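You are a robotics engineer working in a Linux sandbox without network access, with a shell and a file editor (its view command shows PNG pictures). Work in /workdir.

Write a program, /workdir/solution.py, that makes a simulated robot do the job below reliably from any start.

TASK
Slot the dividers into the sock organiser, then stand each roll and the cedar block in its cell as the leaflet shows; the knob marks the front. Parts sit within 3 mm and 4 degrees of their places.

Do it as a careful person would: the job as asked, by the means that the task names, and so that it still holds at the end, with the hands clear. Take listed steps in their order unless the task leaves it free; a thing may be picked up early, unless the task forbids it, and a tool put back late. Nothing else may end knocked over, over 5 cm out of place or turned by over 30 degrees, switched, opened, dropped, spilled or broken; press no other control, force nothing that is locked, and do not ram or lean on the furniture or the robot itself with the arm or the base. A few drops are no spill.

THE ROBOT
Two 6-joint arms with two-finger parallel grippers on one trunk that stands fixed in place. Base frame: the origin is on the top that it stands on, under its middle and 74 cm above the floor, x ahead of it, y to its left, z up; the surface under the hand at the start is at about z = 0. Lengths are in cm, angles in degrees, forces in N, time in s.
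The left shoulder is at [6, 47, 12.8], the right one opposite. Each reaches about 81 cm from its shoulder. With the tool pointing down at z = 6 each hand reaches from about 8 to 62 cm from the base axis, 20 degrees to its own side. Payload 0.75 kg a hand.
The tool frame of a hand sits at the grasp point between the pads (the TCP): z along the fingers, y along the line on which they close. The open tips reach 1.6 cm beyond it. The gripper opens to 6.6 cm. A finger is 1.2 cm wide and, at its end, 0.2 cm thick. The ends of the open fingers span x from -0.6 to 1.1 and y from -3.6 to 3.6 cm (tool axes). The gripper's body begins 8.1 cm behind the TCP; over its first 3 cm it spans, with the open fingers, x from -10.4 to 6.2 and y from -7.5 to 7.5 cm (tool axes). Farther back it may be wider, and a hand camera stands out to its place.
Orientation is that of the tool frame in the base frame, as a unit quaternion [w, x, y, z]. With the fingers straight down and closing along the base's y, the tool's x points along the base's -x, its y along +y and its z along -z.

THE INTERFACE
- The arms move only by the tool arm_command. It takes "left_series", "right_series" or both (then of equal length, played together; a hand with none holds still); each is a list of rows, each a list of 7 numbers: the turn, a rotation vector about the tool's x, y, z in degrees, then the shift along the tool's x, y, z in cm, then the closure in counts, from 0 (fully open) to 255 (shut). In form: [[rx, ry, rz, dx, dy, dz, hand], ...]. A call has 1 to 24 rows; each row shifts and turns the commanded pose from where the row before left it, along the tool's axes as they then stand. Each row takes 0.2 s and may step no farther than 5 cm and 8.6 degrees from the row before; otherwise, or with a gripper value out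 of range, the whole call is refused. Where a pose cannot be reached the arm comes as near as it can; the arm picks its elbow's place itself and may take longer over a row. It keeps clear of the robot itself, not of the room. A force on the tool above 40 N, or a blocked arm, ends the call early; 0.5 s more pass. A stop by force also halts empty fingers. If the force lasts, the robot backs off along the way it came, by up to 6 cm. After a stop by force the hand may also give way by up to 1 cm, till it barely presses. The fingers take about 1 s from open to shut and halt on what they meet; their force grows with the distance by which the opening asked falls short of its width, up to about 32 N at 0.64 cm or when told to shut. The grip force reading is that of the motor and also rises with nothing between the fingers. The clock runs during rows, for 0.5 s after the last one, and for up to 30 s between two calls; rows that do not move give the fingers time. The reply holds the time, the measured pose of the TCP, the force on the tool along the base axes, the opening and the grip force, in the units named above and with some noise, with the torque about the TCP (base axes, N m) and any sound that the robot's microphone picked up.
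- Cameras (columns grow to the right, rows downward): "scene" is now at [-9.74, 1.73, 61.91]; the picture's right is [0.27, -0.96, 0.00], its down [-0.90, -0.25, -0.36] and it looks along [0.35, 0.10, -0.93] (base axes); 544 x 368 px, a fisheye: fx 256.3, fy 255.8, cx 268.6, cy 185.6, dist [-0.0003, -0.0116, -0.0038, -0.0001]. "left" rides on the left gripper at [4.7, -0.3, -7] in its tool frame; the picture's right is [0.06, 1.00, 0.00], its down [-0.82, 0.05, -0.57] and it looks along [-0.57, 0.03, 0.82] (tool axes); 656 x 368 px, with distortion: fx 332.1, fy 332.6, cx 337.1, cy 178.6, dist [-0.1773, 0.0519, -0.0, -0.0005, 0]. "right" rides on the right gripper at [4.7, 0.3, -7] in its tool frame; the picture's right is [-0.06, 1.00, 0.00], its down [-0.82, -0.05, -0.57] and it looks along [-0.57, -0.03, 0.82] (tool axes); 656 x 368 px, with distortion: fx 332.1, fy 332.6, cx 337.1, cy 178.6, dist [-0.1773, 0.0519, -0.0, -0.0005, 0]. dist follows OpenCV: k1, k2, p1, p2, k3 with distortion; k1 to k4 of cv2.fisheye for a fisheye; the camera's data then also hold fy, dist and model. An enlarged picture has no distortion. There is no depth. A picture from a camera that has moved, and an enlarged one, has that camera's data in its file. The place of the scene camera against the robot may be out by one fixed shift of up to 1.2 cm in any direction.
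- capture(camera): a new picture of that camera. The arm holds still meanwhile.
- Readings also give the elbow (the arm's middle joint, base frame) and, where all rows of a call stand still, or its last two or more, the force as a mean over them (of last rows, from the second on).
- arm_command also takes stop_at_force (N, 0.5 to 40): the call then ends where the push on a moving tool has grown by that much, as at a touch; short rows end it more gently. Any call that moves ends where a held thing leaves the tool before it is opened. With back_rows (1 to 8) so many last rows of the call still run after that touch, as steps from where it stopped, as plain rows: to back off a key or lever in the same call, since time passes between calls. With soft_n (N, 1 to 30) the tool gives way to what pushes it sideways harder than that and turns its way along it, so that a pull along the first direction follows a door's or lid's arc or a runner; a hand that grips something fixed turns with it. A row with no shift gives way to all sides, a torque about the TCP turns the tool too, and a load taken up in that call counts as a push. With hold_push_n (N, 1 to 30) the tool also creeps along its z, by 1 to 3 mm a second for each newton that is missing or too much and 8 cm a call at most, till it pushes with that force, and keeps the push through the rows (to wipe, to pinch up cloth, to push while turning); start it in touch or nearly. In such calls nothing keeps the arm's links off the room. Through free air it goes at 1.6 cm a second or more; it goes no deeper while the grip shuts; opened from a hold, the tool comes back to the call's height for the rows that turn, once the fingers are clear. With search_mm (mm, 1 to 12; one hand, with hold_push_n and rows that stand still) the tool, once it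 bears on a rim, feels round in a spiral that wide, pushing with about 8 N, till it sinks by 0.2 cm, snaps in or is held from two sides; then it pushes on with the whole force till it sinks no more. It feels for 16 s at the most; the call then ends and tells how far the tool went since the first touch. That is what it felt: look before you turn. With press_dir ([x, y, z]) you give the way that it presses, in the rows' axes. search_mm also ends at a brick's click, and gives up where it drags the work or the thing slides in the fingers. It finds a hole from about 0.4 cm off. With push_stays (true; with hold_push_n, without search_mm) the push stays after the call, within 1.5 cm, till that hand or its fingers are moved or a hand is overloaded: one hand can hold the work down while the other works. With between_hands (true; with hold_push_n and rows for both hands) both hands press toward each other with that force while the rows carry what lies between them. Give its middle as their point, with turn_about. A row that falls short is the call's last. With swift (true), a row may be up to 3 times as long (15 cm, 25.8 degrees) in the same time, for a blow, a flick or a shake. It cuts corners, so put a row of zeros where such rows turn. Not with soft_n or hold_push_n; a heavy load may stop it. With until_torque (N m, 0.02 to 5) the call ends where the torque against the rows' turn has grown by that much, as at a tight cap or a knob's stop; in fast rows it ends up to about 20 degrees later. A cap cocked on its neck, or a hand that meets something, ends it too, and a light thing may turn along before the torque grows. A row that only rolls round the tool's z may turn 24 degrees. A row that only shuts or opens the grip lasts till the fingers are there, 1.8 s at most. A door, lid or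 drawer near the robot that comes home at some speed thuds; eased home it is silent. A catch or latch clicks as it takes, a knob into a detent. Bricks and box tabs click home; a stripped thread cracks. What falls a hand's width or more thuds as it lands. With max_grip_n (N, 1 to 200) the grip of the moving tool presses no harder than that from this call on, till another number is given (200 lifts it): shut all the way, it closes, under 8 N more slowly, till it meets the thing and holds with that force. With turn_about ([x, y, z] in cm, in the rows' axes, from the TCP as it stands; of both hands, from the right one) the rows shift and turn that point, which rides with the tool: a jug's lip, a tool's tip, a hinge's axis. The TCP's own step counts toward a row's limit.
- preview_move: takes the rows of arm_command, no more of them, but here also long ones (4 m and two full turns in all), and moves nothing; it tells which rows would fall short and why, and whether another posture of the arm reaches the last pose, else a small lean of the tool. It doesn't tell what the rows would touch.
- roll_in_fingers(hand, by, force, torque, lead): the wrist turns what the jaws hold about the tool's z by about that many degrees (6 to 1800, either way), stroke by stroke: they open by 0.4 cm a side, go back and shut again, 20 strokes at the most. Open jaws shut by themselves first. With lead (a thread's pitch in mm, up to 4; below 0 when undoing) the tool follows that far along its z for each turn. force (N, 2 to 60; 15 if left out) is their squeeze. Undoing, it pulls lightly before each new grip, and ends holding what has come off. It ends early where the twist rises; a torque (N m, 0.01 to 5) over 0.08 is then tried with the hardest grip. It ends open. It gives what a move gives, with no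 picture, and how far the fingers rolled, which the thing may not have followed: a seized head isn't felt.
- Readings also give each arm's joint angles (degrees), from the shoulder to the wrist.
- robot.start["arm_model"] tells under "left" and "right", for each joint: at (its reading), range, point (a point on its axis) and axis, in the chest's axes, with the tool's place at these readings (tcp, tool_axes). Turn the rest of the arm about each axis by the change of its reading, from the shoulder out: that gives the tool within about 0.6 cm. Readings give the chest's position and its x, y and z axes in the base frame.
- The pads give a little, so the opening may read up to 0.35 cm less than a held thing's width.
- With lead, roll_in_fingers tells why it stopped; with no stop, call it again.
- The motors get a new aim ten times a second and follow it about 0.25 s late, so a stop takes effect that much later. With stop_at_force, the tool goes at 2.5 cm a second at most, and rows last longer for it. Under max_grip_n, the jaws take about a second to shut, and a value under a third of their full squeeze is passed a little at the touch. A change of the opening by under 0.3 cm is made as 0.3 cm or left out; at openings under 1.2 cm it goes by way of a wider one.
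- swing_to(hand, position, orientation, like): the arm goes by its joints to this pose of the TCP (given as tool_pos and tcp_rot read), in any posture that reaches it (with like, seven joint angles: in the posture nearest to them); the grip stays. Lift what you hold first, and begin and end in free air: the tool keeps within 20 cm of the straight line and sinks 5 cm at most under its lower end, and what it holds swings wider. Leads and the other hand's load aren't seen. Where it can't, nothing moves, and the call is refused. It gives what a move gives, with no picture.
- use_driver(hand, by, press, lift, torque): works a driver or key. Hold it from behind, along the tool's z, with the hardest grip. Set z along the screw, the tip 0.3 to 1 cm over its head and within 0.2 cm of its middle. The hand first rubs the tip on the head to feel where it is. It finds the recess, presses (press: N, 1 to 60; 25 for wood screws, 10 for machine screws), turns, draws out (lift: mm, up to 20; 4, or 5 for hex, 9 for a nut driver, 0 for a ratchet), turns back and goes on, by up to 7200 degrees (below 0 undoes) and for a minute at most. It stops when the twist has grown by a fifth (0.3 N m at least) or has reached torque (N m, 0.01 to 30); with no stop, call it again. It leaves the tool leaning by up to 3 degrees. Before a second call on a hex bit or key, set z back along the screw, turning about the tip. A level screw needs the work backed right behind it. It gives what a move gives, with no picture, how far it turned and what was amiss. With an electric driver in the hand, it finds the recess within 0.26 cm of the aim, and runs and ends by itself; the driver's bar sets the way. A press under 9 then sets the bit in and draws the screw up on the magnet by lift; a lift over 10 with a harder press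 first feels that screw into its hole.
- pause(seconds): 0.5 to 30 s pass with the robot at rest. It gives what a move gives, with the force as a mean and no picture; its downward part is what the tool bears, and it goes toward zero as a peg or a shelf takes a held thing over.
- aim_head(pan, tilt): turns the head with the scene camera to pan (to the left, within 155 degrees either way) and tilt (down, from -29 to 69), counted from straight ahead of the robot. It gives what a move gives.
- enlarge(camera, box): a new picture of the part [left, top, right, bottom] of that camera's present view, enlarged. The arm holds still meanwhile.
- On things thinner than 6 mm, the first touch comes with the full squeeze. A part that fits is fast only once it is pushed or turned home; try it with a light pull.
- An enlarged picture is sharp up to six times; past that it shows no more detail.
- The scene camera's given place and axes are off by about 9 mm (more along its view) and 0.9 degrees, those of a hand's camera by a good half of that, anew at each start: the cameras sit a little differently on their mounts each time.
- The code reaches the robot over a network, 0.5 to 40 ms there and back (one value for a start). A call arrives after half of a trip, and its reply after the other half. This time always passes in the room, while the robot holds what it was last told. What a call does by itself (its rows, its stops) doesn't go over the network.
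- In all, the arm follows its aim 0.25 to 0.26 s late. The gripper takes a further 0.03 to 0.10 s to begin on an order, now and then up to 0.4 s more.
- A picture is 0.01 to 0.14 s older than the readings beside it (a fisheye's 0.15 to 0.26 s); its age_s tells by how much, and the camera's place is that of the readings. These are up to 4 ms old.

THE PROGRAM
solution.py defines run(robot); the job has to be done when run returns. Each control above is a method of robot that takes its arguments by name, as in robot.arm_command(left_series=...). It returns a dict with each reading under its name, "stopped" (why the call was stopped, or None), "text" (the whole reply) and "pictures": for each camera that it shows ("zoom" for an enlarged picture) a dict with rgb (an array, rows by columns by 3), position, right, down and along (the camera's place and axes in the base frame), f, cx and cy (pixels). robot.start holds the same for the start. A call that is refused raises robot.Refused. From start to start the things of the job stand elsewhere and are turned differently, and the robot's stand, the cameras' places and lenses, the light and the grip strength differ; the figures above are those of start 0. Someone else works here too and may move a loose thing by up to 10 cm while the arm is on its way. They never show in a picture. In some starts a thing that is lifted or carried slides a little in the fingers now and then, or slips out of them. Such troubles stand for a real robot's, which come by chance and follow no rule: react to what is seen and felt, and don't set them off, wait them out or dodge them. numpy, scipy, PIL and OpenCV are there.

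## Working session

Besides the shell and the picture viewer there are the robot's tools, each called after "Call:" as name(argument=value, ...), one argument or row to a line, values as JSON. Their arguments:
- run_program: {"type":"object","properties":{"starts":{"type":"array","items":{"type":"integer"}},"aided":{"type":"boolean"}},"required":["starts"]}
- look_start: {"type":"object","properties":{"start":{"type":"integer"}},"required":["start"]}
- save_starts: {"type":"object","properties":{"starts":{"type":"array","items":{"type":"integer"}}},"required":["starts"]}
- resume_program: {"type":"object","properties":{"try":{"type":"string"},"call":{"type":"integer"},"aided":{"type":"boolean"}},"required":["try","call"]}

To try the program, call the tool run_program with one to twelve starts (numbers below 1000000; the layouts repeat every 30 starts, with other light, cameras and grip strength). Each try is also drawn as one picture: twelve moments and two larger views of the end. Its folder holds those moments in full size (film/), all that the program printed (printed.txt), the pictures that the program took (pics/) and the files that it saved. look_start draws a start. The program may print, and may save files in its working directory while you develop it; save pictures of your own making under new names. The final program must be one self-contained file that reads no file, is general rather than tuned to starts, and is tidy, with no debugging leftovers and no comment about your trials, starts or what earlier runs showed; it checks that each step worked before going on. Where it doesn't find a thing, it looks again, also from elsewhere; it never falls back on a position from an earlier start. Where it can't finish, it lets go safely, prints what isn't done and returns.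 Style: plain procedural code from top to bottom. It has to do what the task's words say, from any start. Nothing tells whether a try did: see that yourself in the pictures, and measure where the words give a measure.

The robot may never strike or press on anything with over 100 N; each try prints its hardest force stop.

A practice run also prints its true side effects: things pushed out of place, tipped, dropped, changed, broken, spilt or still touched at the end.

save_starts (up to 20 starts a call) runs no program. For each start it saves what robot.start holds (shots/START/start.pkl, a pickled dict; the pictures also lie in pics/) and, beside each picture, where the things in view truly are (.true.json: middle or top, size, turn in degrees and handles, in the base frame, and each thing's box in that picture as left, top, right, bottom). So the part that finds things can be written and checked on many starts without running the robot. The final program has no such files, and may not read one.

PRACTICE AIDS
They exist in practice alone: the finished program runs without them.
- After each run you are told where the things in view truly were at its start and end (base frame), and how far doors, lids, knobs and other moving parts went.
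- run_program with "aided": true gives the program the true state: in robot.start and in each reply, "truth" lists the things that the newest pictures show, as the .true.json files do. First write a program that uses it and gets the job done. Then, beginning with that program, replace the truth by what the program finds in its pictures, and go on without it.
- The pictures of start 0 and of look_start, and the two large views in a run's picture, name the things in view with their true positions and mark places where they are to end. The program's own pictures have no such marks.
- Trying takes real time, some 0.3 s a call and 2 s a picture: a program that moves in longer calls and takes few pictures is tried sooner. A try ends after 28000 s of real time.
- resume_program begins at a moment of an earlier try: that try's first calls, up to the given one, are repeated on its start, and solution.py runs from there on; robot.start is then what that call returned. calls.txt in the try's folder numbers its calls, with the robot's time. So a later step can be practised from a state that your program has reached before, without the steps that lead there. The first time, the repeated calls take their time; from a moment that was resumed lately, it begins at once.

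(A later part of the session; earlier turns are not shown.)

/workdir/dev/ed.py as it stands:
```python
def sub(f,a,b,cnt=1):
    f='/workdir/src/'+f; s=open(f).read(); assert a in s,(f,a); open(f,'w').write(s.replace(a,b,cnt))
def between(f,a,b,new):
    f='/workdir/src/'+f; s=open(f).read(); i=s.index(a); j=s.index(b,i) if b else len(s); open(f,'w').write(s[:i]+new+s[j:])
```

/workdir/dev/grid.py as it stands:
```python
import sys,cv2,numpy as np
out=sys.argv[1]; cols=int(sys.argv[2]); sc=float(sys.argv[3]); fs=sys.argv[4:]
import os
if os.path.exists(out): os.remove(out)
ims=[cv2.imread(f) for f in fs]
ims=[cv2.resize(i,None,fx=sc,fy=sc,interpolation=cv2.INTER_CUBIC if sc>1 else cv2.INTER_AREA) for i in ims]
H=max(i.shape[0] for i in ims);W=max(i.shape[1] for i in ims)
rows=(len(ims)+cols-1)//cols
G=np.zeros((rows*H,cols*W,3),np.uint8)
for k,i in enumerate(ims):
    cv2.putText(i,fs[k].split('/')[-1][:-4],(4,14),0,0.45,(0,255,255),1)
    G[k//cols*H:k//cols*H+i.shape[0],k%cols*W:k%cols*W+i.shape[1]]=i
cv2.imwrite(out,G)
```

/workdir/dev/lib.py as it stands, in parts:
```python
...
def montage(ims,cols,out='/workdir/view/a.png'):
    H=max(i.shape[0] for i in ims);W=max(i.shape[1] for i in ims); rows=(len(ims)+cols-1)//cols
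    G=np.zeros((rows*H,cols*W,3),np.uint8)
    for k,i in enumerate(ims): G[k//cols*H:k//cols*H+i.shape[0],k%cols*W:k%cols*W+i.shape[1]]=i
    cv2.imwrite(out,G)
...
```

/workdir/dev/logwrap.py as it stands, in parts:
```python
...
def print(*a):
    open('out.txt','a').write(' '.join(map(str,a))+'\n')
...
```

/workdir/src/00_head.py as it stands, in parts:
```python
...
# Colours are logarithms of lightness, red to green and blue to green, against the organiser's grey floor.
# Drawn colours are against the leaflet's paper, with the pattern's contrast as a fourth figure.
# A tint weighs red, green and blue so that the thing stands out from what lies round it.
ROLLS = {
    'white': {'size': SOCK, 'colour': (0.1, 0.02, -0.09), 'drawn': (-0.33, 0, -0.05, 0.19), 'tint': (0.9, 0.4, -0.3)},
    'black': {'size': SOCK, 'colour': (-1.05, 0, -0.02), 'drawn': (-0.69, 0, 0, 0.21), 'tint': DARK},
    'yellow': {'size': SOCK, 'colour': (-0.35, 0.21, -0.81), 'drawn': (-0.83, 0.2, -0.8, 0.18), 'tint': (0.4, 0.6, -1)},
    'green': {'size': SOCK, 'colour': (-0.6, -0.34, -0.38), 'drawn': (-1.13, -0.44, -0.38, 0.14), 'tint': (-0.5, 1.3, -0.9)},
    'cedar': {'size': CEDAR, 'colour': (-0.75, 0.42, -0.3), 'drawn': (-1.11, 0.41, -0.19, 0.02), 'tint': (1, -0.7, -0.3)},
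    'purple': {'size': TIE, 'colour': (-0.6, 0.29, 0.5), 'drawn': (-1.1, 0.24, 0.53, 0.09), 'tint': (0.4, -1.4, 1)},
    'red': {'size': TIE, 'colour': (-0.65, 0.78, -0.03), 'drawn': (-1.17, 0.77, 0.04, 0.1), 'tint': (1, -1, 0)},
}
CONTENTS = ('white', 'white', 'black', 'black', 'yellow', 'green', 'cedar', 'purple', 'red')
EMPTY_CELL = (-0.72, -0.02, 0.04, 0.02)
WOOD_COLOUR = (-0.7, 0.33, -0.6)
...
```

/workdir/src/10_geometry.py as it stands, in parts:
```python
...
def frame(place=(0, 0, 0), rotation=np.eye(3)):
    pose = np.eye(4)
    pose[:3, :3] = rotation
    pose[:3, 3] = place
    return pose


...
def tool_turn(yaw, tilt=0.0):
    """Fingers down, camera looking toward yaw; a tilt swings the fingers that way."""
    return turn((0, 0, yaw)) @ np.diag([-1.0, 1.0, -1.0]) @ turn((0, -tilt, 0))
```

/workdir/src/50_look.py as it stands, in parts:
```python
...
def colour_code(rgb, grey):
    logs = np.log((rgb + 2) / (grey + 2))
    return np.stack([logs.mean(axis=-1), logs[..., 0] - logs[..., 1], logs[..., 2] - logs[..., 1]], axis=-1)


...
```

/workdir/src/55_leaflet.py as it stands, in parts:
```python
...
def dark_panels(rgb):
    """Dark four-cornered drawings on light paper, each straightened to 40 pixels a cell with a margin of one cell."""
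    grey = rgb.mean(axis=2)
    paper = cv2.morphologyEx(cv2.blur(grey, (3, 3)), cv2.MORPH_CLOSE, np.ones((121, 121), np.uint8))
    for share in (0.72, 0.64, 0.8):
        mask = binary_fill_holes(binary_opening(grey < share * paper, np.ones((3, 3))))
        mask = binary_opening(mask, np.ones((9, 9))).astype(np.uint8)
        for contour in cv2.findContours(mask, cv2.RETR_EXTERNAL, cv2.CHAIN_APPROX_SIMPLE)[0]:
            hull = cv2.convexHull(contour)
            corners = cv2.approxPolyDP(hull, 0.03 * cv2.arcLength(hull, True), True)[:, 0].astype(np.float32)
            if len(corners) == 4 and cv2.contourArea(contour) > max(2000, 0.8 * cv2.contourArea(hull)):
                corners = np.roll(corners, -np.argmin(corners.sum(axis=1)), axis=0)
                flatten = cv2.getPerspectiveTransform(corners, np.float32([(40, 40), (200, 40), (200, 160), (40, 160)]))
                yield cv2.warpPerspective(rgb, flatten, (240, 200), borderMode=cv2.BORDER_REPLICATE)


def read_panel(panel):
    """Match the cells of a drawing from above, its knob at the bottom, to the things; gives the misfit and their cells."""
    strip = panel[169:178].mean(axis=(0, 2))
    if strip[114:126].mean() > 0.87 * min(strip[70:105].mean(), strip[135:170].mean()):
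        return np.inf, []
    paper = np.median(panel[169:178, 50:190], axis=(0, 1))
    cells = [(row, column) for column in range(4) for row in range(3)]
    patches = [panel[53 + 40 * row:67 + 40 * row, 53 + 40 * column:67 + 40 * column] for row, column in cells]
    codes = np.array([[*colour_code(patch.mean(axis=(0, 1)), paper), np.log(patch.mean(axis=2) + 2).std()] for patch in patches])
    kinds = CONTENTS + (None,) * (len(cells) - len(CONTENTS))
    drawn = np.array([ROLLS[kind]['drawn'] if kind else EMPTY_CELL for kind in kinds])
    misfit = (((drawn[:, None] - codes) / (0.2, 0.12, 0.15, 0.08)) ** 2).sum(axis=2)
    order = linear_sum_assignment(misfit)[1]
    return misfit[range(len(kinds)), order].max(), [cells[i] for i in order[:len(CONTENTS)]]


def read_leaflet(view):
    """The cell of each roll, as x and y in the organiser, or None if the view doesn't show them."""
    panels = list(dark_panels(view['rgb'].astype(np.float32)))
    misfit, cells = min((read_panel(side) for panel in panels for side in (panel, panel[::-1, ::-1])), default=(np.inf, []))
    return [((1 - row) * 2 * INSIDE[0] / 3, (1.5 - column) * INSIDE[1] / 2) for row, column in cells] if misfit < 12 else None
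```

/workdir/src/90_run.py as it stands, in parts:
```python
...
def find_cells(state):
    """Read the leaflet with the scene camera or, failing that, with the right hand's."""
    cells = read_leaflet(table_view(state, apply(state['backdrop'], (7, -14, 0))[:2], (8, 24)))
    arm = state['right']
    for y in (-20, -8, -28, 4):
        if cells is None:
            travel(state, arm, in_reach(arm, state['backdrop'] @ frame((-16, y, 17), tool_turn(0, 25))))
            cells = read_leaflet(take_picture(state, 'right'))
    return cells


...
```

View /workdir/view/a.png

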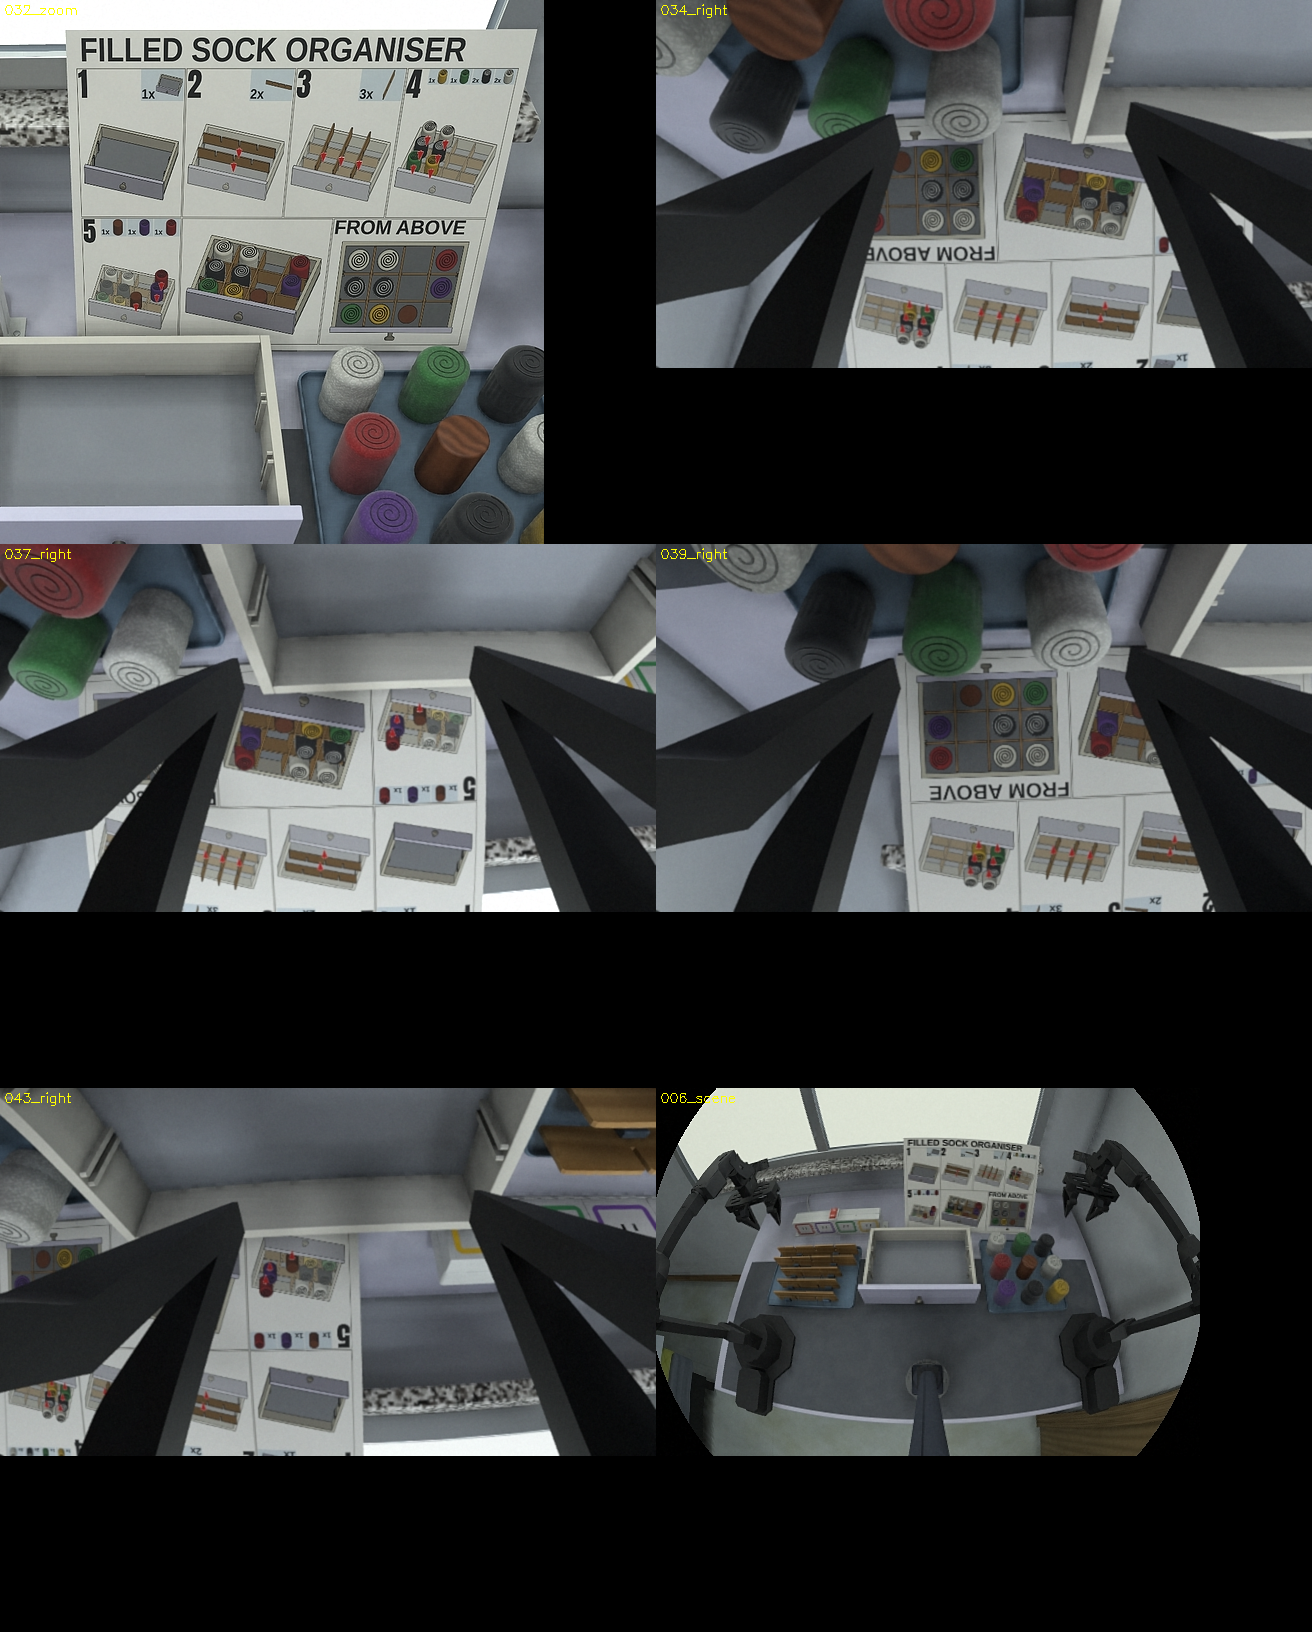

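```bash
cd /workdir && cat > dev/t12.py <<'E'
exec(open('dev/lib.py').read())
ims=[]
for f in sys.argv[1:]:
    rgb=cv2.imread(f)[:,:,::-1].astype(np.float32)
    for p in dark_panels(rgb):
        for side in (p,p[::-1,::-1]):
            m,c=read_panel(side)
            strip = side[169:178].mean(axis=(0, 2))
            print(f[-14:],round(m,1),round(strip[114:126].mean()/min(strip[70:105].mean(), strip[135:170].mean()),2),c)
        ims.append(p[:,:,::-1].astype(np.uint8))
montage(ims,5)
E
P=runs/025_start26/pics; python dev/t12.py $P/032_zoom.png $P/039_right.png
```

```text
s/032_zoom.png inf 1.13 []
s/032_zoom.png inf 1.05 []
s/032_zoom.png inf 1.01 []
s/032_zoom.png inf 0.96 []
s/032_zoom.png 26.2 0.6 [(0, 0), (0, 1), (1, 1), (1, 0), (2, 1), (2, 0), (2, 2), (1, 3), (0, 3)]
s/032_zoom.png inf 1.05 []
s/032_zoom.png inf 1.15 []
s/032_zoom.png inf 1.06 []
s/032_zoom.png inf 1.15 []
s/032_zoom.png inf 1.0 []
s/032_zoom.png inf 1.16 []
s/032_zoom.png inf 1.07 []
s/032_zoom.png inf 1.03 []
s/032_zoom.png 24.7 0.64 [(2, 1), (2, 0), (2, 2), (1, 2), (1, 3), (2, 3), (0, 3), (0, 2), (0, 0)]
s/032_zoom.png 21.6 0.6 [(0, 0), (0, 1), (1, 1), (1, 0), (2, 1), (2, 0), (2, 2), (1, 3), (0, 3)]
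s/032_zoom.png inf 1.01 []
s/032_zoom.png inf 1.03 []
s/032_zoom.png inf 1.01 []
s/032_zoom.png inf 1.14 []
s/032_zoom.png inf 1.08 []
s/032_zoom.png inf 1.25 []
s/032_zoom.png inf 1.0 []
s/032_zoom.png inf 1.03 []
s/032_zoom.png inf 1.02 []
s/032_zoom.png inf 1.19 []
s/032_zoom.png inf 1.02 []
s/032_zoom.png inf 1.04 []
s/032_zoom.png inf 0.93 []
s/032_zoom.png 31.0 0.79 [(0, 1), (0, 0), (1, 0), (1, 1), (2, 1), (2, 0), (2, 2), (1, 3), (0, 3)]
s/032_zoom.png inf 1.03 []
s/032_zoom.png inf 1.01 []
s/032_zoom.png inf 1.09 []
s/032_zoom.png inf 1.03 []
s/032_zoom.png 62.6 0.79 [(2, 1), (2, 0), (2, 3), (2, 2), (0, 1), (0, 0), (1, 0), (0, 2), (1, 2)]
s/032_zoom.png inf 1.02 []
s/032_zoom.png inf 1.01 []
s/032_zoom.png inf 1.14 []
s/032_zoom.png inf 1.09 []
s/032_zoom.png inf 1.04 []
s/032_zoom.png inf 1.01 []
/039_right.png 47.1 0.83 [(2, 3), (2, 2), (0, 2), (0, 1), (1, 1), (1, 0), (1, 3), (0, 0), (0, 3)]
/039_right.png inf 1.01 []
/039_right.png inf 1.25 []
/039_right.png inf 1.0 []
```

View /workdir/view/a.png

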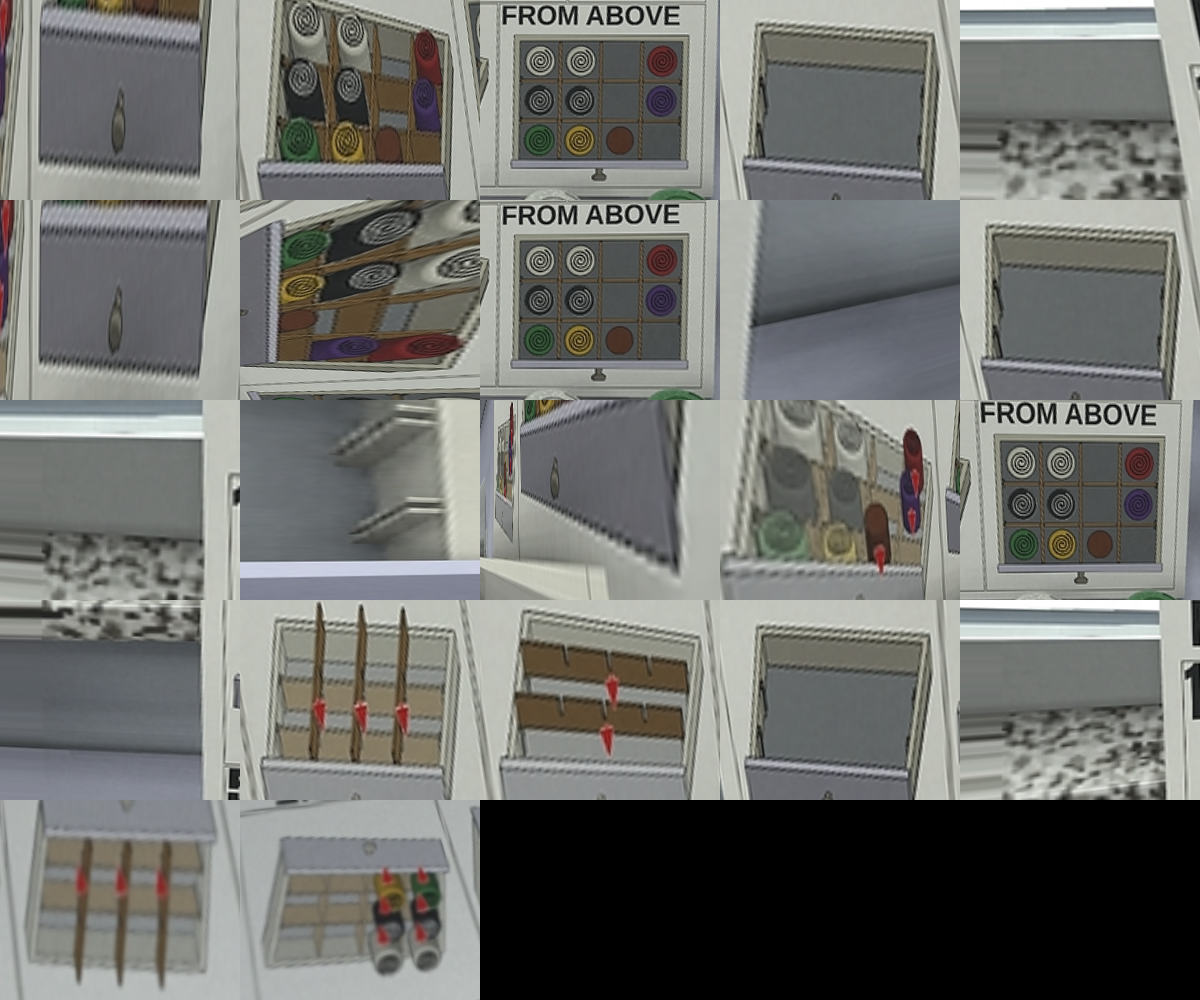

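```bash
cd /workdir && cat > dev/t13.py <<'E'
exec(open('dev/lib.py').read())
out=[]
for d in sorted(glob.glob('runs/0*_start*')):
    fs=[f for f in sorted(glob.glob(d+'/pics/0*_zoom.png')) if 25<int(os.path.basename(f)[:3])<45]
    for f in fs[:1]:
        out.append(f)
print(len(out)); pickle.dump(out,open('dev/leaf.pkl','wb'))
TRUE=[(0, 0), (0, 1), (1, 0), (1, 1), (2, 1), (2, 0), (2, 2), (1, 3), (0, 3)]
for f in out:
    rgb=cv2.imread(f)[:,:,::-1].astype(np.float32)
    best=(np.inf,None)
    for p in dark_panels(rgb):
        m,c=read_panel(p)
        if c and sorted(c[:2])==TRUE[:2] and c[4:]==TRUE[4:] and m<best[0]: best=(m,p)
    if best[1] is None: print(f,'none'); continue
    panel=best[1]; paper = np.median(panel[169:178, 50:190], axis=(0, 1))
    s=''
    for row,column in [(0,0),(1,0),(2,1),(0,2)]:
        patch=panel[53 + 40 * row:67 + 40 * row, 53 + 40 * column:67 + 40 * column]
        s+=str(np.array([*colour_code(patch.mean(axis=(0, 1)), paper), np.log(patch.mean(axis=2) + 2).std()]))
    print(f[5:16],round(best[0],1),s)
E
python dev/t13.py
```

```text
36
runs/019_start11/pics/036_zoom.png none
runs/019_start2/pics/034_zoom.png none
runs/019_start3/pics/035_zoom.png none
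runs/019_start5/pics/036_zoom.png none
020_start1/ 1.5 [-0.26  0.01 -0.06  0.14][-0.62 -0.01 -0.01  0.17][-0.79  0.21 -0.83  0.15][-0.72 -0.03  0.03  0.02]
020_start4/ 0.5 [-0.33  0.01 -0.04  0.19][-0.75 -0.01  0.02  0.25][-0.87  0.2  -0.76  0.13][-0.7  -0.02  0.04  0.03]
020_start5/ 0.7 [-0.45  0.01 -0.05  0.15][-0.77 -0.01  0.    0.15][-0.88  0.2  -0.82  0.15][-0.74 -0.02  0.03  0.01]
020_start6/ 5.2 [-0.45  0.01 -0.05  0.36][-0.78 -0.    0.01  0.33][-0.86  0.19 -0.66  0.29][-0.71 -0.02  0.03  0.01]
020_start7/ 0.6 [-0.38  0.01 -0.05  0.24][-0.7  -0.01  0.01  0.25][-0.86  0.21 -0.8   0.24][-0.72 -0.01  0.04  0.01]
020_start8/ 0.8 [-0.38  0.01 -0.06  0.12][-0.69 -0.    0.    0.14][-0.86  0.2  -0.82  0.12][-0.75 -0.01  0.04  0.01]
021_start10 0.5 [-0.28  0.   -0.04  0.2 ][-0.7  -0.01  0.02  0.2 ][-0.86  0.2  -0.8   0.13][-0.67 -0.02  0.05  0.03]
021_start12 0.3 [-0.37  0.01 -0.05  0.16][-0.73 -0.01  0.02  0.17][-0.86  0.2  -0.81  0.15][-0.68 -0.02  0.05  0.01]
021_start13 2.1 [-0.45  0.01 -0.04  0.3 ][-0.75 -0.01  0.02  0.27][-0.87  0.18 -0.7   0.26][-0.71 -0.03  0.03  0.02]
021_start14 6.6 [-0.5   0.   -0.04  0.38][-0.82 -0.01  0.02  0.32][-0.92  0.18 -0.67  0.29][-0.74 -0.03  0.04  0.01]
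021_start15 4.6 [-0.5   0.   -0.04  0.33][-0.84 -0.01  0.02  0.37][-0.92  0.18 -0.68  0.33][-0.74 -0.02  0.04  0.01]
021_start16 0.3 [-0.42  0.01 -0.05  0.17][-0.74 -0.    0.01  0.17][-0.86  0.2  -0.78  0.15][-0.71 -0.02  0.03  0.02]
021_start4/ 0.4 [-0.3   0.01 -0.04  0.18][-0.68 -0.01  0.01  0.22][-0.82  0.21 -0.82  0.15][-0.7  -0.02  0.04  0.03]
021_start9/ 1.7 [-0.46  0.01 -0.04  0.28][-0.76 -0.01  0.02  0.27][-0.87  0.19 -0.71  0.25][-0.7  -0.02  0.04  0.02]
022_start10 0.2 [-0.35  0.01 -0.04  0.17][-0.72 -0.01  0.02  0.19][-0.86  0.2  -0.83  0.15][-0.69 -0.03  0.04  0.03]
022_start15 8.0 [-0.51  0.   -0.04  0.4 ][-0.84 -0.01  0.03  0.36][-0.93  0.18 -0.67  0.34][-0.75 -0.02  0.04  0.01]
022_start16 0.3 [-0.4   0.02 -0.04  0.16][-0.73 -0.01  0.02  0.17][-0.87  0.21 -0.78  0.16][-0.71 -0.01  0.04  0.03]
022_start17 0.3 [-0.39  0.01 -0.05  0.16][-0.75 -0.01  0.01  0.21][-0.86  0.2  -0.8   0.13][-0.7  -0.02  0.04  0.01]
022_start18 0.4 [-0.45  0.02 -0.06  0.19][-0.77 -0.    0.    0.19][-0.88  0.2  -0.77  0.17][-0.76 -0.01  0.04  0.02]
022_start19 0.5 [-0.35  0.01 -0.04  0.23][-0.68 -0.01  0.02  0.23][-0.84  0.2  -0.79  0.21][-0.7  -0.03  0.04  0.01]
022_start20 3.9 [-0.33  0.01 -0.04  0.34][-0.73 -0.01  0.03  0.29][-0.86  0.18 -0.69  0.28][-0.66 -0.03  0.05  0.01]
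022_start21 5.7 [-0.51 -0.   -0.04  0.35][-0.81 -0.02  0.02  0.35][-0.9   0.18 -0.67  0.3 ][-0.74 -0.03  0.04  0.01]
024_start19 0.5 [-0.35  0.01 -0.04  0.23][-0.68 -0.01  0.02  0.23][-0.84  0.2  -0.79  0.21][-0.7  -0.03  0.04  0.01]
024_start2/ 1.5 [-0.39  0.01 -0.05  0.29][-0.71  0.01  0.01  0.29][-0.8   0.2  -0.72  0.26][-0.63 -0.    0.04  0.03]
025_start17 0.7 [-0.4   0.   -0.05  0.14][-0.71 -0.01 -0.    0.15][-0.85  0.2  -0.79  0.13][-0.71 -0.03  0.03  0.01]
025_start22 0.5 [-0.32  0.01 -0.04  0.21][-0.75 -0.01  0.01  0.23][-0.85  0.2  -0.78  0.16][-0.68 -0.03  0.03  0.02]
025_start23 1.0 [-0.3   0.01 -0.04  0.17][-0.7  -0.01  0.02  0.17][-0.84  0.19 -0.78  0.1 ][-0.68 -0.02  0.04  0.02]
025_start24 0.5 [-0.45  0.01 -0.05  0.21][-0.79 -0.    0.01  0.21][-0.89  0.2  -0.77  0.2 ][-0.76 -0.03  0.03  0.02]
025_start25 0.8 [-0.35  0.01 -0.05  0.19][-0.82 -0.01  0.01  0.25][-0.88  0.2  -0.75  0.12][-0.74 -0.02  0.03  0.01]
025_start26 21.6 [-0.44  0.   -0.04  0.52][-0.76 -0.02  0.01  0.47][-0.83  0.18 -0.55  0.43][-0.69 -0.03  0.04  0.01]
025_start27 4.4 [-0.49  0.01 -0.04  0.34][-0.8  -0.01  0.02  0.37][-0.9   0.19 -0.68  0.3 ][-0.74 -0.02  0.04  0.02]
025_start5/ 0.6 [-0.46  0.01 -0.06  0.16][-0.77 -0.   -0.    0.16][-0.87  0.19 -0.82  0.15][-0.74 -0.02  0.02  0.01]
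```

```bash
cd /workdir && cat > dev/t14.py <<'E'
exec(open('dev/lib.py').read())
out=[f for f in pickle.load(open('dev/leaf.pkl','rb')) if '019' not in f]
TRUE=[(0, 0), (0, 1), (1, 0), (1, 1), (2, 1), (2, 0), (2, 2), (1, 3), (0, 3)]
cells=TRUE+[(0,2),(1,2),(2,3)]
rows=[]
y,x=np.mgrid[-19.5:20,-19.5:20]; r=np.hypot(x,y)
for f in out:
    rgb=cv2.imread(f)[:,:,::-1].astype(np.float32)
    for blur in (0,1.2):
        im=cv2.GaussianBlur(rgb,(0,0),blur) if blur else rgb
        for p in dark_panels(im):
            m,c=read_panel(p)
            if c and sorted(c[:2])==TRUE[:2] and c[4:]==TRUE[4:]:
                paper = np.median(p[169:178, 50:190], axis=(0, 1))
                v=[]
                for row,col in cells:
                    cell=p[40+40*row:80+40*row,40+40*col:80+40*col]
                    v.append([*colour_code(cell[r<9].mean(0),paper),np.log(cell[r<9].mean(1)+2).std(),np.log(cell[r<14].mean(1)+2).std(),colour_code(cell[(r>10)&(r<14.5)].mean(0),paper)[0]])
                rows.append((blur,v))
for blur in (0,1.2):
    A=np.array([v for b,v in rows if b==blur]); print(blur,len(A))
    for i,k in enumerate(CONTENTS+('e','e','e')): print(f'{k:7}',A[:,i].min(0),A[:,i].mean(0),A[:,i].max(0))
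E
python dev/t14.py
```

```text
0 94
white   [-0.56 -0.   -0.06  0.1   0.16 -0.64] [-0.42  0.01 -0.05  0.24  0.27 -0.37] [-0.28  0.02 -0.03  0.61  0.56 -0.16]
white   [-0.56 -0.   -0.06  0.1   0.16 -0.62] [-0.42  0.01 -0.05  0.24  0.27 -0.38] [-0.3   0.02 -0.04  0.59  0.53 -0.23]
black   [-1.   -0.02 -0.01  0.11  0.25 -1.17] [-0.76 -0.01  0.01  0.25  0.34 -0.98] [-0.61  0.01  0.04  0.47  0.5  -0.79]
black   [-0.99 -0.03 -0.    0.12  0.26 -1.17] [-0.75 -0.01  0.01  0.24  0.35 -1.01] [-0.6   0.    0.03  0.48  0.52 -0.84]
yellow  [-0.97  0.18 -0.85  0.09  0.14 -0.86] [-0.87  0.2  -0.77  0.21  0.23 -0.72] [-0.73  0.21 -0.55  0.42  0.41 -0.63]
green   [-1.25 -0.48 -0.4   0.07  0.11 -1.11] [-1.15 -0.43 -0.37  0.16  0.18 -1.01] [-1.06 -0.39 -0.33  0.31  0.3  -0.88]
cedar   [-1.26  0.35 -0.23  0.01  0.04 -1.2 ] [-1.13  0.42 -0.2   0.03  0.08 -1.06] [-1.07  0.44 -0.15  0.08  0.16 -0.9 ]
purple  [-1.35  0.19  0.47  0.06  0.08 -1.25] [-1.15  0.23  0.51  0.1   0.13 -1.03] [-1.07  0.25  0.57  0.19  0.21 -0.88]
red     [-1.3   0.67  0.02  0.06  0.08 -1.18] [-1.22  0.75  0.05  0.12  0.15 -1.07] [-1.12  0.83  0.07  0.2   0.22 -0.87]
e       [-0.76 -0.03  0.02  0.01  0.01 -0.76] [-0.71 -0.02  0.04  0.02  0.02 -0.71] [-0.63 -0.    0.05  0.03  0.04 -0.65]
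e       [-0.86 -0.04  0.02  0.01  0.01 -0.85] [-0.72 -0.02  0.04  0.02  0.02 -0.72] [-0.65 -0.01  0.05  0.04  0.05 -0.65]
e       [-0.96 -0.04  0.02  0.01  0.01 -0.96] [-0.77 -0.02  0.04  0.02  0.02 -0.77] [-0.71 -0.01  0.05  0.04  0.04 -0.71]
1.2 94
white   [-0.51 -0.   -0.07  0.03  0.06 -0.6 ] [-0.38  0.01 -0.05  0.06  0.11 -0.41] [-0.26  0.02 -0.03  0.12  0.16 -0.22]
white   [-0.5  -0.   -0.07  0.04  0.06 -0.59] [-0.39  0.01 -0.05  0.06  0.1  -0.41] [-0.27  0.01 -0.04  0.11  0.15 -0.25]
black   [-0.93 -0.02 -0.01  0.05  0.15 -1.05] [-0.77 -0.01  0.01  0.11  0.17 -0.9 ] [-0.63  0.01  0.03  0.21  0.19 -0.78]
black   [-0.89 -0.03 -0.01  0.06  0.15 -1.04] [-0.76 -0.01  0.01  0.1   0.17 -0.94] [-0.63  0.    0.03  0.18  0.19 -0.86]
yellow  [-0.92  0.18 -0.84  0.03  0.05 -0.8 ] [-0.84  0.2  -0.76  0.04  0.07 -0.73] [-0.76  0.21 -0.57  0.07  0.08 -0.66]
green   [-1.2  -0.48 -0.4   0.02  0.06 -1.07] [-1.13 -0.43 -0.37  0.04  0.09 -0.98] [-1.05 -0.38 -0.31  0.07  0.17 -0.85]
cedar   [-1.27  0.37 -0.23  0.    0.04 -1.12] [-1.12  0.41 -0.2   0.01  0.07 -0.99] [-1.04  0.43 -0.15  0.04  0.14 -0.9 ]
purple  [-1.34  0.19  0.46  0.02  0.06 -1.2 ] [-1.12  0.22  0.51  0.04  0.09 -0.99] [-1.04  0.25  0.57  0.05  0.13 -0.88]
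red     [-1.29  0.64  0.01  0.02  0.06 -1.15] [-1.2   0.75  0.04  0.04  0.1  -1.03] [-1.11  0.83  0.07  0.07  0.17 -0.87]
e       [-0.75 -0.03  0.02  0.    0.   -0.75] [-0.7  -0.02  0.04  0.01  0.01 -0.7 ] [-0.61  0.    0.05  0.02  0.03 -0.62]
e       [-0.87 -0.04  0.02  0.    0.   -0.87] [-0.71 -0.02  0.04  0.01  0.01 -0.71] [-0.62 -0.01  0.05  0.03  0.05 -0.62]
e       [-0.96 -0.04  0.02  0.    0.   -0.96] [-0.76 -0.02  0.04  0.01  0.01 -0.75] [-0.7  -0.01  0.06  0.03  0.04 -0.7 ]
```

```bash
cd /workdir && cp -r src old/src_025 && cat > /tmp/e.py <<'E'
exec(open('dev/ed.py').read())
between('55_leaflet.py',"    patches = [panel[53","    order = linear","""    patches = [panel[47 + 40 * row:73 + 40 * row, 47 + 40 * column:73 + 40 * column] for row, column in cells]
    codes = np.array([colour_code(patch[5:-5, 5:-5].mean(axis=(0, 1)), paper) for patch in patches])
    filled = np.array([min(np.log(patch.mean(axis=2) + 2).std() / 0.12, 1) for patch in patches])
    kinds = CONTENTS + (None,) * (len(cells) - len(CONTENTS))
    misfit = np.array([(((codes - (ROLLS[kind]['drawn'] if kind else EMPTY_CELL)) / (0.18, 0.1, 0.15)) ** 2).sum(axis=1)
                       + 9 * (filled - bool(kind)) ** 2 for kind in kinds])
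""")
sub('00_head.py',"# Drawn colours are against the leaflet's paper, with the pattern's contrast as a fourth figure.","# Drawn colours are against the leaflet's paper.")
for a,b in (("(-0.33, 0, -0.05, 0.19)","(-0.4, 0, -0.05)"),("(-0.69, 0, 0, 0.21)","(-0.76, 0, 0)"),("(-0.83, 0.2, -0.8, 0.18)","(-0.86, 0.2, -0.75)"),
 ("(-1.13, -0.44, -0.38, 0.14)","(-1.14, -0.43, -0.37)"),("(-1.11, 0.41, -0.19, 0.02)","(-1.13, 0.41, -0.2)"),("(-1.1, 0.24, 0.53, 0.09)","(-1.14, 0.23, 0.51)"),
 ("(-1.17, 0.77, 0.04, 0.1)","(-1.2, 0.75, 0.05)"),("(-0.72, -0.02, 0.04, 0.02)","(-0.73, -0.02, 0.04)")): sub('00_head.py',a,b)
E
cat dev/ed.py; python /tmp/e.py; sed -n 17,42p src/55_leaflet.py
cat > dev/t15.py <<'E'
exec(open('dev/lib.py').read())
out=[f for f in pickle.load(open('dev/leaf.pkl','rb')) if '019' not in f]
TRUE=[(0, 0), (0, 1), (1, 0), (1, 1), (2, 1), (2, 0), (2, 2), (1, 3), (0, 3)]
for blur in (0,1.2):
  G=[];B=[]
  for f in out:
    rgb=cv2.imread(f)[:,:,::-1].astype(np.float32)
    im=cv2.GaussianBlur(rgb,(0,0),blur) if blur else rgb
    good,bad=[np.inf],[np.inf]
    for p in dark_panels(im):
        for s in (p,p[::-1,::-1]):
            m,c=read_panel(s)
            (good if c and sorted(c[:2])==TRUE[:2] and sorted(c[2:4])==TRUE[2:4] and c[4:]==TRUE[4:] else bad).append(m)
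    G.append(min(good));B.append(min(bad))
  print(np.array(G).round(1)); print(np.array(B).round(0))
E
python dev/t15.py
```

```text
def sub(f,a,b,cnt=1):
    f='/workdir/src/'+f; s=open(f).read(); assert a in s,(f,a); open(f,'w').write(s.replace(a,b,cnt))
def between(f,a,b,new):
    f='/workdir/src/'+f; s=open(f).read(); i=s.index(a); j=s.index(b,i) if b else len(s); open(f,'w').write(s[:i]+new+s[j:])


def read_panel(panel):
    """Match the cells of a drawing from above, its knob at the bottom, to the things; gives the misfit and their cells."""
    strip = panel[169:178].mean(axis=(0, 2))
    if strip[114:126].mean() > 0.87 * min(strip[70:105].mean(), strip[135:170].mean()):
        return np.inf, []
    paper = np.median(panel[169:178, 50:190], axis=(0, 1))
    cells = [(row, column) for column in range(4) for row in range(3)]
    patches = [panel[47 + 40 * row:73 + 40 * row, 47 + 40 * column:73 + 40 * column] for row, column in cells]
    codes = np.array([colour_code(patch[5:-5, 5:-5].mean(axis=(0, 1)), paper) for patch in patches])
    filled = np.array([min(np.log(patch.mean(axis=2) + 2).std() / 0.12, 1) for patch in patches])
    kinds = CONTENTS + (None,) * (len(cells) - len(CONTENTS))
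    misfit = np.array([(((codes - (ROLLS[kind]['drawn'] if kind else EMPTY_CELL)) / (0.18, 0.1, 0.15)) ** 2).sum(axis=1)
                       + 9 * (filled - bool(kind)) ** 2 for kind in kinds])
    order = linear_sum_assignment(misfit)[1]
    return misfit[range(len(kinds)), order].max(), [cells[i] for i in order[:len(CONTENTS)]]


def read_leaflet(view):
    """The cell of each roll, as x and y in the organiser, or None if the view doesn't show them."""
    panels = list(dark_panels(view['rgb'].astype(np.float32)))
    misfit, cells = min((read_panel(side) for panel in panels for side in (panel, panel[::-1, ::-1])), default=(np.inf, []))
    return [((1 - row) * 2 * INSIDE[0] / 3, (1.5 - column) * INSIDE[1] / 2) for row, column in cells] if misfit < 12 else None


[2.2 0.6 0.3 0.2 0.2 0.3 0.6 0.2 0.3 0.8 0.5 0.7 0.6 0.3 0.7 0.5 0.7 0.1 0.3 1.  0.2 0.5 1.  1.1 0.1 0.3 0.3 0.3 0.2 1.4 0.4 0.4]
[61. 58. 65. 64. 63. 67. 61. 58. 66. 70. 60. 64. 69. 63.  3. 66. 64. 62. 64. 63.  2. 18. 63. 58. 66. inf 61. 74. inf 28. 64. 63.]
[2.3 1.6 2.1 1.4 1.9 2.6 1.7 1.7 1.4 1.3 1.1 2.1 2.8 1.5 1.8 1.2 1.6 2.2 1.9 2.2 1.4 1.3 2.2 1.4 2.2 1.8 1.9 1.5 1.9 2.9 1.2 2.3]
[inf 79. 83. 52. inf 51. inf 82. 63. 50. 49. 78. 80. inf 85. 50. inf 63. 49. 48. inf 49. 50. inf inf 81. 82. 47. inf 48. inf 49.]
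```

```bash
cd /workdir && cat > dev/t16.py <<'E'
exec(open('dev/lib.py').read())
out=[f for f in pickle.load(open('dev/leaf.pkl','rb')) if '019' not in f]
TRUE=[(0, 0), (0, 1), (1, 0), (1, 1), (2, 1), (2, 0), (2, 2), (1, 3), (0, 3)]
ims=[]
for f in out:
    im=cv2.imread(f)[:,:,::-1].astype(np.float32)
    for p in dark_panels(im):
        for s in (p,p[::-1,::-1]):
            m,c=read_panel(s)
            if m<30 and not (sorted(c[:2])==TRUE[:2] and sorted(c[2:4])==TRUE[2:4] and c[4:]==TRUE[4:]):
                print(f,round(m,1),c); ims.append(s[:,:,::-1].astype(np.uint8))
montage(ims,4)
E
python dev/t16.py
```

```text
runs/022_start10/pics/032_zoom.png 2.9 [(2, 3), (2, 2), (1, 3), (1, 2), (0, 2), (0, 3), (0, 1), (1, 0), (2, 0)]
runs/022_start20/pics/033_zoom.png 1.8 [(2, 2), (2, 3), (1, 3), (1, 2), (0, 2), (0, 3), (0, 1), (1, 0), (2, 0)]
runs/022_start21/pics/035_zoom.png 18.3 [(2, 2), (2, 1), (1, 2), (0, 0), (0, 2), (0, 3), (0, 1), (1, 0), (2, 0)]
runs/025_start26/pics/032_zoom.png 28.0 [(2, 0), (1, 0), (1, 1), (0, 3), (1, 3), (2, 3), (0, 1), (0, 2), (0, 0)]
```

View /workdir/view/a.png

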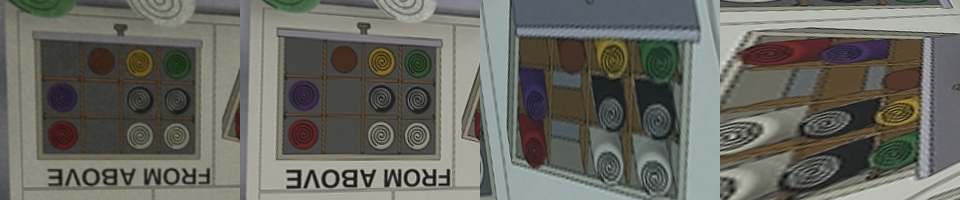

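```bash
cd /workdir && cat > /tmp/e.py <<'E'
exec(open('dev/ed.py').read())
between('55_leaflet.py',"    panels = list(dark","    return [((1 - row)","""    upright = view['rgb'] if view['down'][0] < 0 else view['rgb'][::-1, ::-1]
    misfit, cells = min(map(read_panel, dark_panels(upright.astype(np.float32))), default=(np.inf, []))
""")
sub('55_leaflet.py',"if misfit < 12 else","if misfit < 8 else")
E
python /tmp/e.py
cat > dev/t17.py <<'E'
exec(open('dev/lib.py').read())
import json
out=[f for f in pickle.load(open('dev/leaf.pkl','rb')) if '019' not in f]+[f'runs/025_start26/pics/0{n}_right.png' for n in (34,37,39,43)]
R=[]
for f in out:
    v=json.load(open(f[:-3]+'json')); v['rgb']=cv2.imread(f)[:,:,::-1]
    c=read_leaflet(v); R.append(None if c is None else tuple(sorted(map(tuple,np.round(c[:2],1)))+sorted(map(tuple,np.round(c[2:4],1)))+list(map(tuple,np.round(c[4:],1)))))
from collections import Counter
for k,n in Counter(R).items(): print(n,k and np.array(k).tolist())
print(v['down'])
rgb=cv2.imread(out[-2])[::-1,::-1,::-1].astype(np.float32)
grey = rgb.mean(axis=2)
paper = cv2.morphologyEx(cv2.blur(grey, (3, 3)), cv2.MORPH_CLOSE, np.ones((121, 121), np.uint8))
ims=[]
for share in (0.72, 0.64, 0.8,0.56):
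    mask = binary_fill_holes(binary_opening(grey < share * paper, np.ones((3, 3))))
    mask = binary_opening(mask, np.ones((9, 9))).astype(np.uint8)
    ims.append((rgb[:,:,::-1]*(0.5+0.5*mask[...,None])+mask[...,None]*np.array([0,0,60])).astype(np.uint8))
montage(ims,2)
E
python dev/t17.py
```

```text
32 [[6.7, 3.5], [6.7, 10.5], [0.0, 3.5], [0.0, 10.5], [-6.7, 3.5], [-6.7, 10.5], [-6.7, -3.5], [0.0, -10.5], [6.7, -10.5]]
4 None
[0.4695, 0.0041, 0.8828]
```

View /workdir/view/a.png

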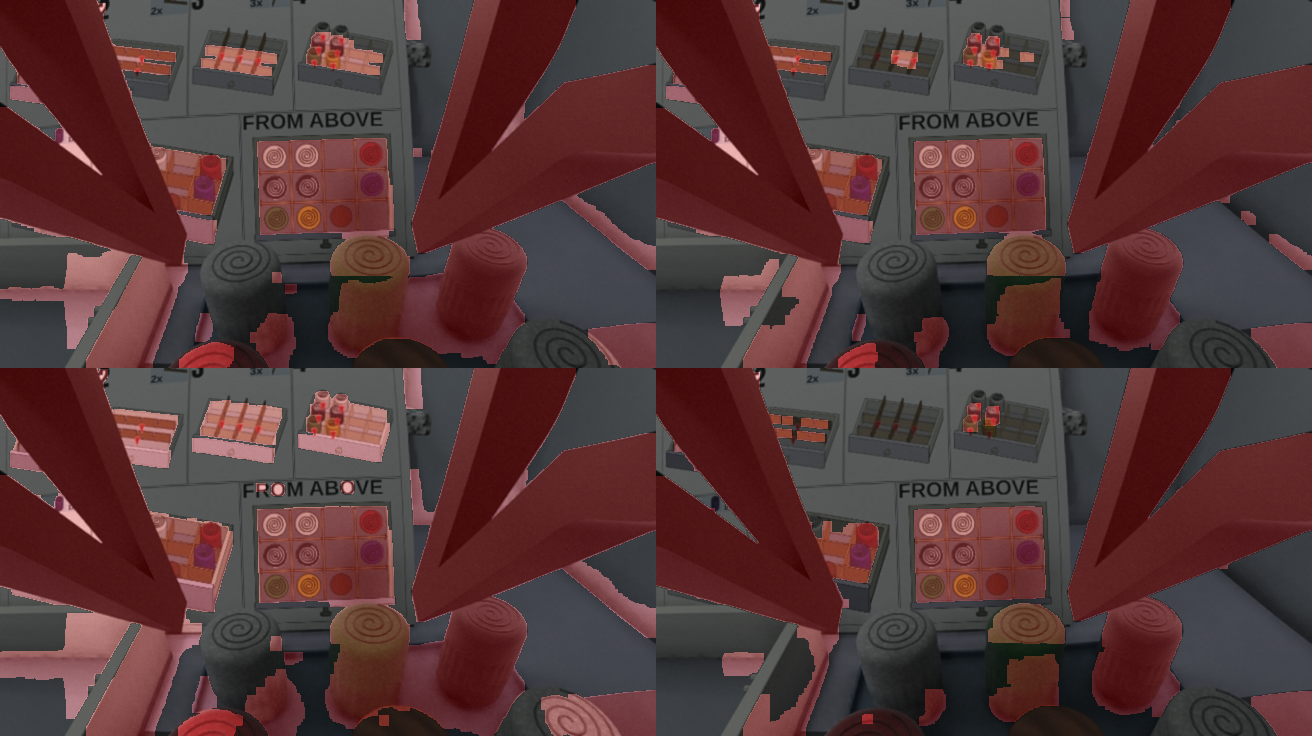

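```bash
cd /workdir && cat > /tmp/e.py <<'E'
exec(open('dev/ed.py').read())
sub('55_leaflet.py',"(0.72, 0.64, 0.8)","(0.56, 0.64, 0.72, 0.8)")
sub('90_run.py',"frame((-16, y, 17), tool_turn(0, 25))","frame((-14, y, 22), tool_turn(0, 18))")
E
python /tmp/e.py; python dev/t17.py | head -4; grep -n -B3 -A2 LOOKFAIL runs/025_start25/out.txt | cut -c1-220 | head -40
```

```text
32 [[6.7, 3.5], [6.7, 10.5], [0.0, 3.5], [0.0, 10.5], [-6.7, 3.5], [-6.7, 10.5], [-6.7, -3.5], [0.0, -10.5], [6.7, -10.5]]
4 None
[0.4695, 0.0041, 0.8828]
261-RESULT 466 None False black est [-19.04  -0.12   3.58] lean 0.1 err [ 0.06  0.08 -0.02] tilt 0
262-===== 466 black l c1.0 al0.0 ti0 yaw-61>-46 [19.  1.]>[38. 11.]
263-  fit@473 bla:171/0.12 org:264/0.74 | lef[ 0.06 -0.05  0.15 -0.12 -0.13 -0.03] bla[ 0.15  0.17  0.   -0.    0.   -0.  ] org[-0.01  0.02  0.    0.    0.   -0.02]
264:LOOKFAIL 473 black est [-19.04  -0.12   3.58] lean 0.1 err [ 4.56  6.48 -0.02] tilt 0 sup 0.12 
265-RESULT 473 it was not where it had been None no pose
266-  fit@477 org:629/0.76 | org[-0.02  0.01  0.    0.    0.   -0.02]
--
288-SURVEY 481 True lost []
289-===== 481 black l c1.1 al0.0 ti0 yaw-75>-46 [14. -5.]>[38. 11.]
290-  fit@486 bla:182/0.40 | lef[ 0.   -0.    0.01 -0.01 -0.01 -0.  ] bla[ 0.02  0.02  0.    0.    0.   -0.  ]
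291:LOOKFAIL 486 black est [-23.78  -6.54   4.  ] lean 0.0 err [-0.18  0.06  0.4 ] tilt 0 sup 0.40 
292-RESULT 486 it was not where it had been None no pose
293-  fit@490 org:627/0.77 | org[-0. -0.  0.  0.  0.  0.]
--
315-SURVEY 494 True lost []
316-===== 494 black l c1.1 al0.0 ti0 yaw-75>-46 [14. -5.]>[38. 11.]
317-  fit@499 bla:184/0.40 | lef[-0.02 -0.01  0.   -0.01  0.01  0.  ] bla[-0.    0.    0.    0.    0.   -0.02]
318:LOOKFAIL 499 black est [-23.78  -6.54   4.  ] lean 0.0 err [-0.18  0.06  0.4 ] tilt 0 sup 0.40 
319-RESULT 499 it was not where it had been None no pose
320-  fit@503 org:627/0.77 | org[-0. -0.  0.  0.  0. -0.]
--
478-  rate black est [-23.88  -6.53   4.  ] lean 0.0 err [-0.28  0.07  0.4 ] tilt 0 0.0
479-===== 756 black l c1.0 al0.0 ti0 yaw15>-46 [38. 50.]>[38. 11.]
480-  fit@760 bla:188/0.10 | lef[ 0.   -0.03 -0.01 -0.02  0.    0.  ] bla[-0.06  0.85  0.    0.    0.    0.02]
481:LOOKFAIL 760 black est [-0.41 49.02  4.  ] lean 0.0 err [ 2.59 16.02  3.  ] tilt 0 sup 0.10 
482-RESULT 760 it was not where it had been None no pose
483-  fit@763 org:576/0.77 | org[ 0. -0.  0.  0.  0. -0.]
```

```bash
cd /workdir && R=runs/025_start25; python dev/grid.py view/a.png 2 1.2 $R/fit0486_0.jpg $R/fit0486_1.jpg; sed -n 267,287p $R/out.txt | cut -c1-120
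```

```text
  rate long est [ 3.23 -0.41  3.28] lean 0.0 err [-0.07 -0.31 -0.02] tilt 0 0.67
  rate long est [-3.41 -0.4   3.28] lean 0.0 err [-0.01 -0.4  -0.02] tilt 0 0.68
  rate short est [-0.23 -7.05  3.28] lean 0.0 err [-0.23  0.05 -0.02] tilt 0 0.67
  rate short est [-0.01 -0.05  3.28] lean 0.0 err [-0.01  0.05 -0.02] tilt 1 0.76
  rate short est [-0.12  6.93  3.28] lean 0.0 err [-0.02  0.03 -0.02] tilt 0 0.62
  rate white est [ 6.63 10.44  4.42] lean 0.1 err [-0.07  0.04  0.02] tilt 0 0.82
  rate white est [6.66 3.6  4.38] lean 0.1 err [-0.04 -0.   -0.02] tilt 0 0.79
  rate black est [-0.07  3.51  4.35] lean 0.2 err [ 0.03  0.01 -0.05] tilt 0 0.64
  rate yellow est [-10.4  -39.14   4.  ] lean 0.0 err [0.   0.06 0.  ] tilt 0 1.08
  rate green est [  5.92 -30.92   4.  ] lean 0.0 err [-0.08  0.08  0.  ] tilt 0 1.02
  rate cedar est [ -2.2  -30.93   3.9 ] lean 0.0 err [-0.    0.07  0.  ] tilt 0 1.16
  rate purple est [-10.39 -22.77   4.2 ] lean 0.0 err [0.01 0.03 0.  ] tilt 0 0.62
  rate red est [ -2.23 -22.73   4.2 ] lean 0.0 err [-0.03  0.07  0.  ] tilt 0 1.1
  rate black est [-23.78  -6.54   4.  ] lean 0.0 err [-0.18  0.06  0.4 ] tilt 0 0.56
  rate black est [-22.94  -6.8    4.  ] lean 0.0 err [ 0.66 -0.2   0.4 ] tilt 0 0.32
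  rate black est [ 5.03 -1.62  4.38] lean 0.0 err [ 1.73 -1.52  1.08] tilt 0 0.19
  rate black est [-0.86 11.16  4.38] lean 0.0 err [-0.76  4.26  1.08] tilt 0 0.21
  rate black est [  5.02 -11.38   4.38] lean 0.0 err [ 5.02 -4.28  1.08] tilt 0 0.21
  rate black est [-26.07  37.99   4.  ] lean 0.0 err [-23.07   4.99   3.  ] tilt 0 0.14
  rate black est [ 1.81 -4.95  4.38] lean 0.0 err [1.81 2.15 1.08] tilt 0 0.09
  rate black est [-17.63  -0.74   3.58] lean 0.1 err [ 5.97  5.86 -0.02] tilt 0 0.02
```

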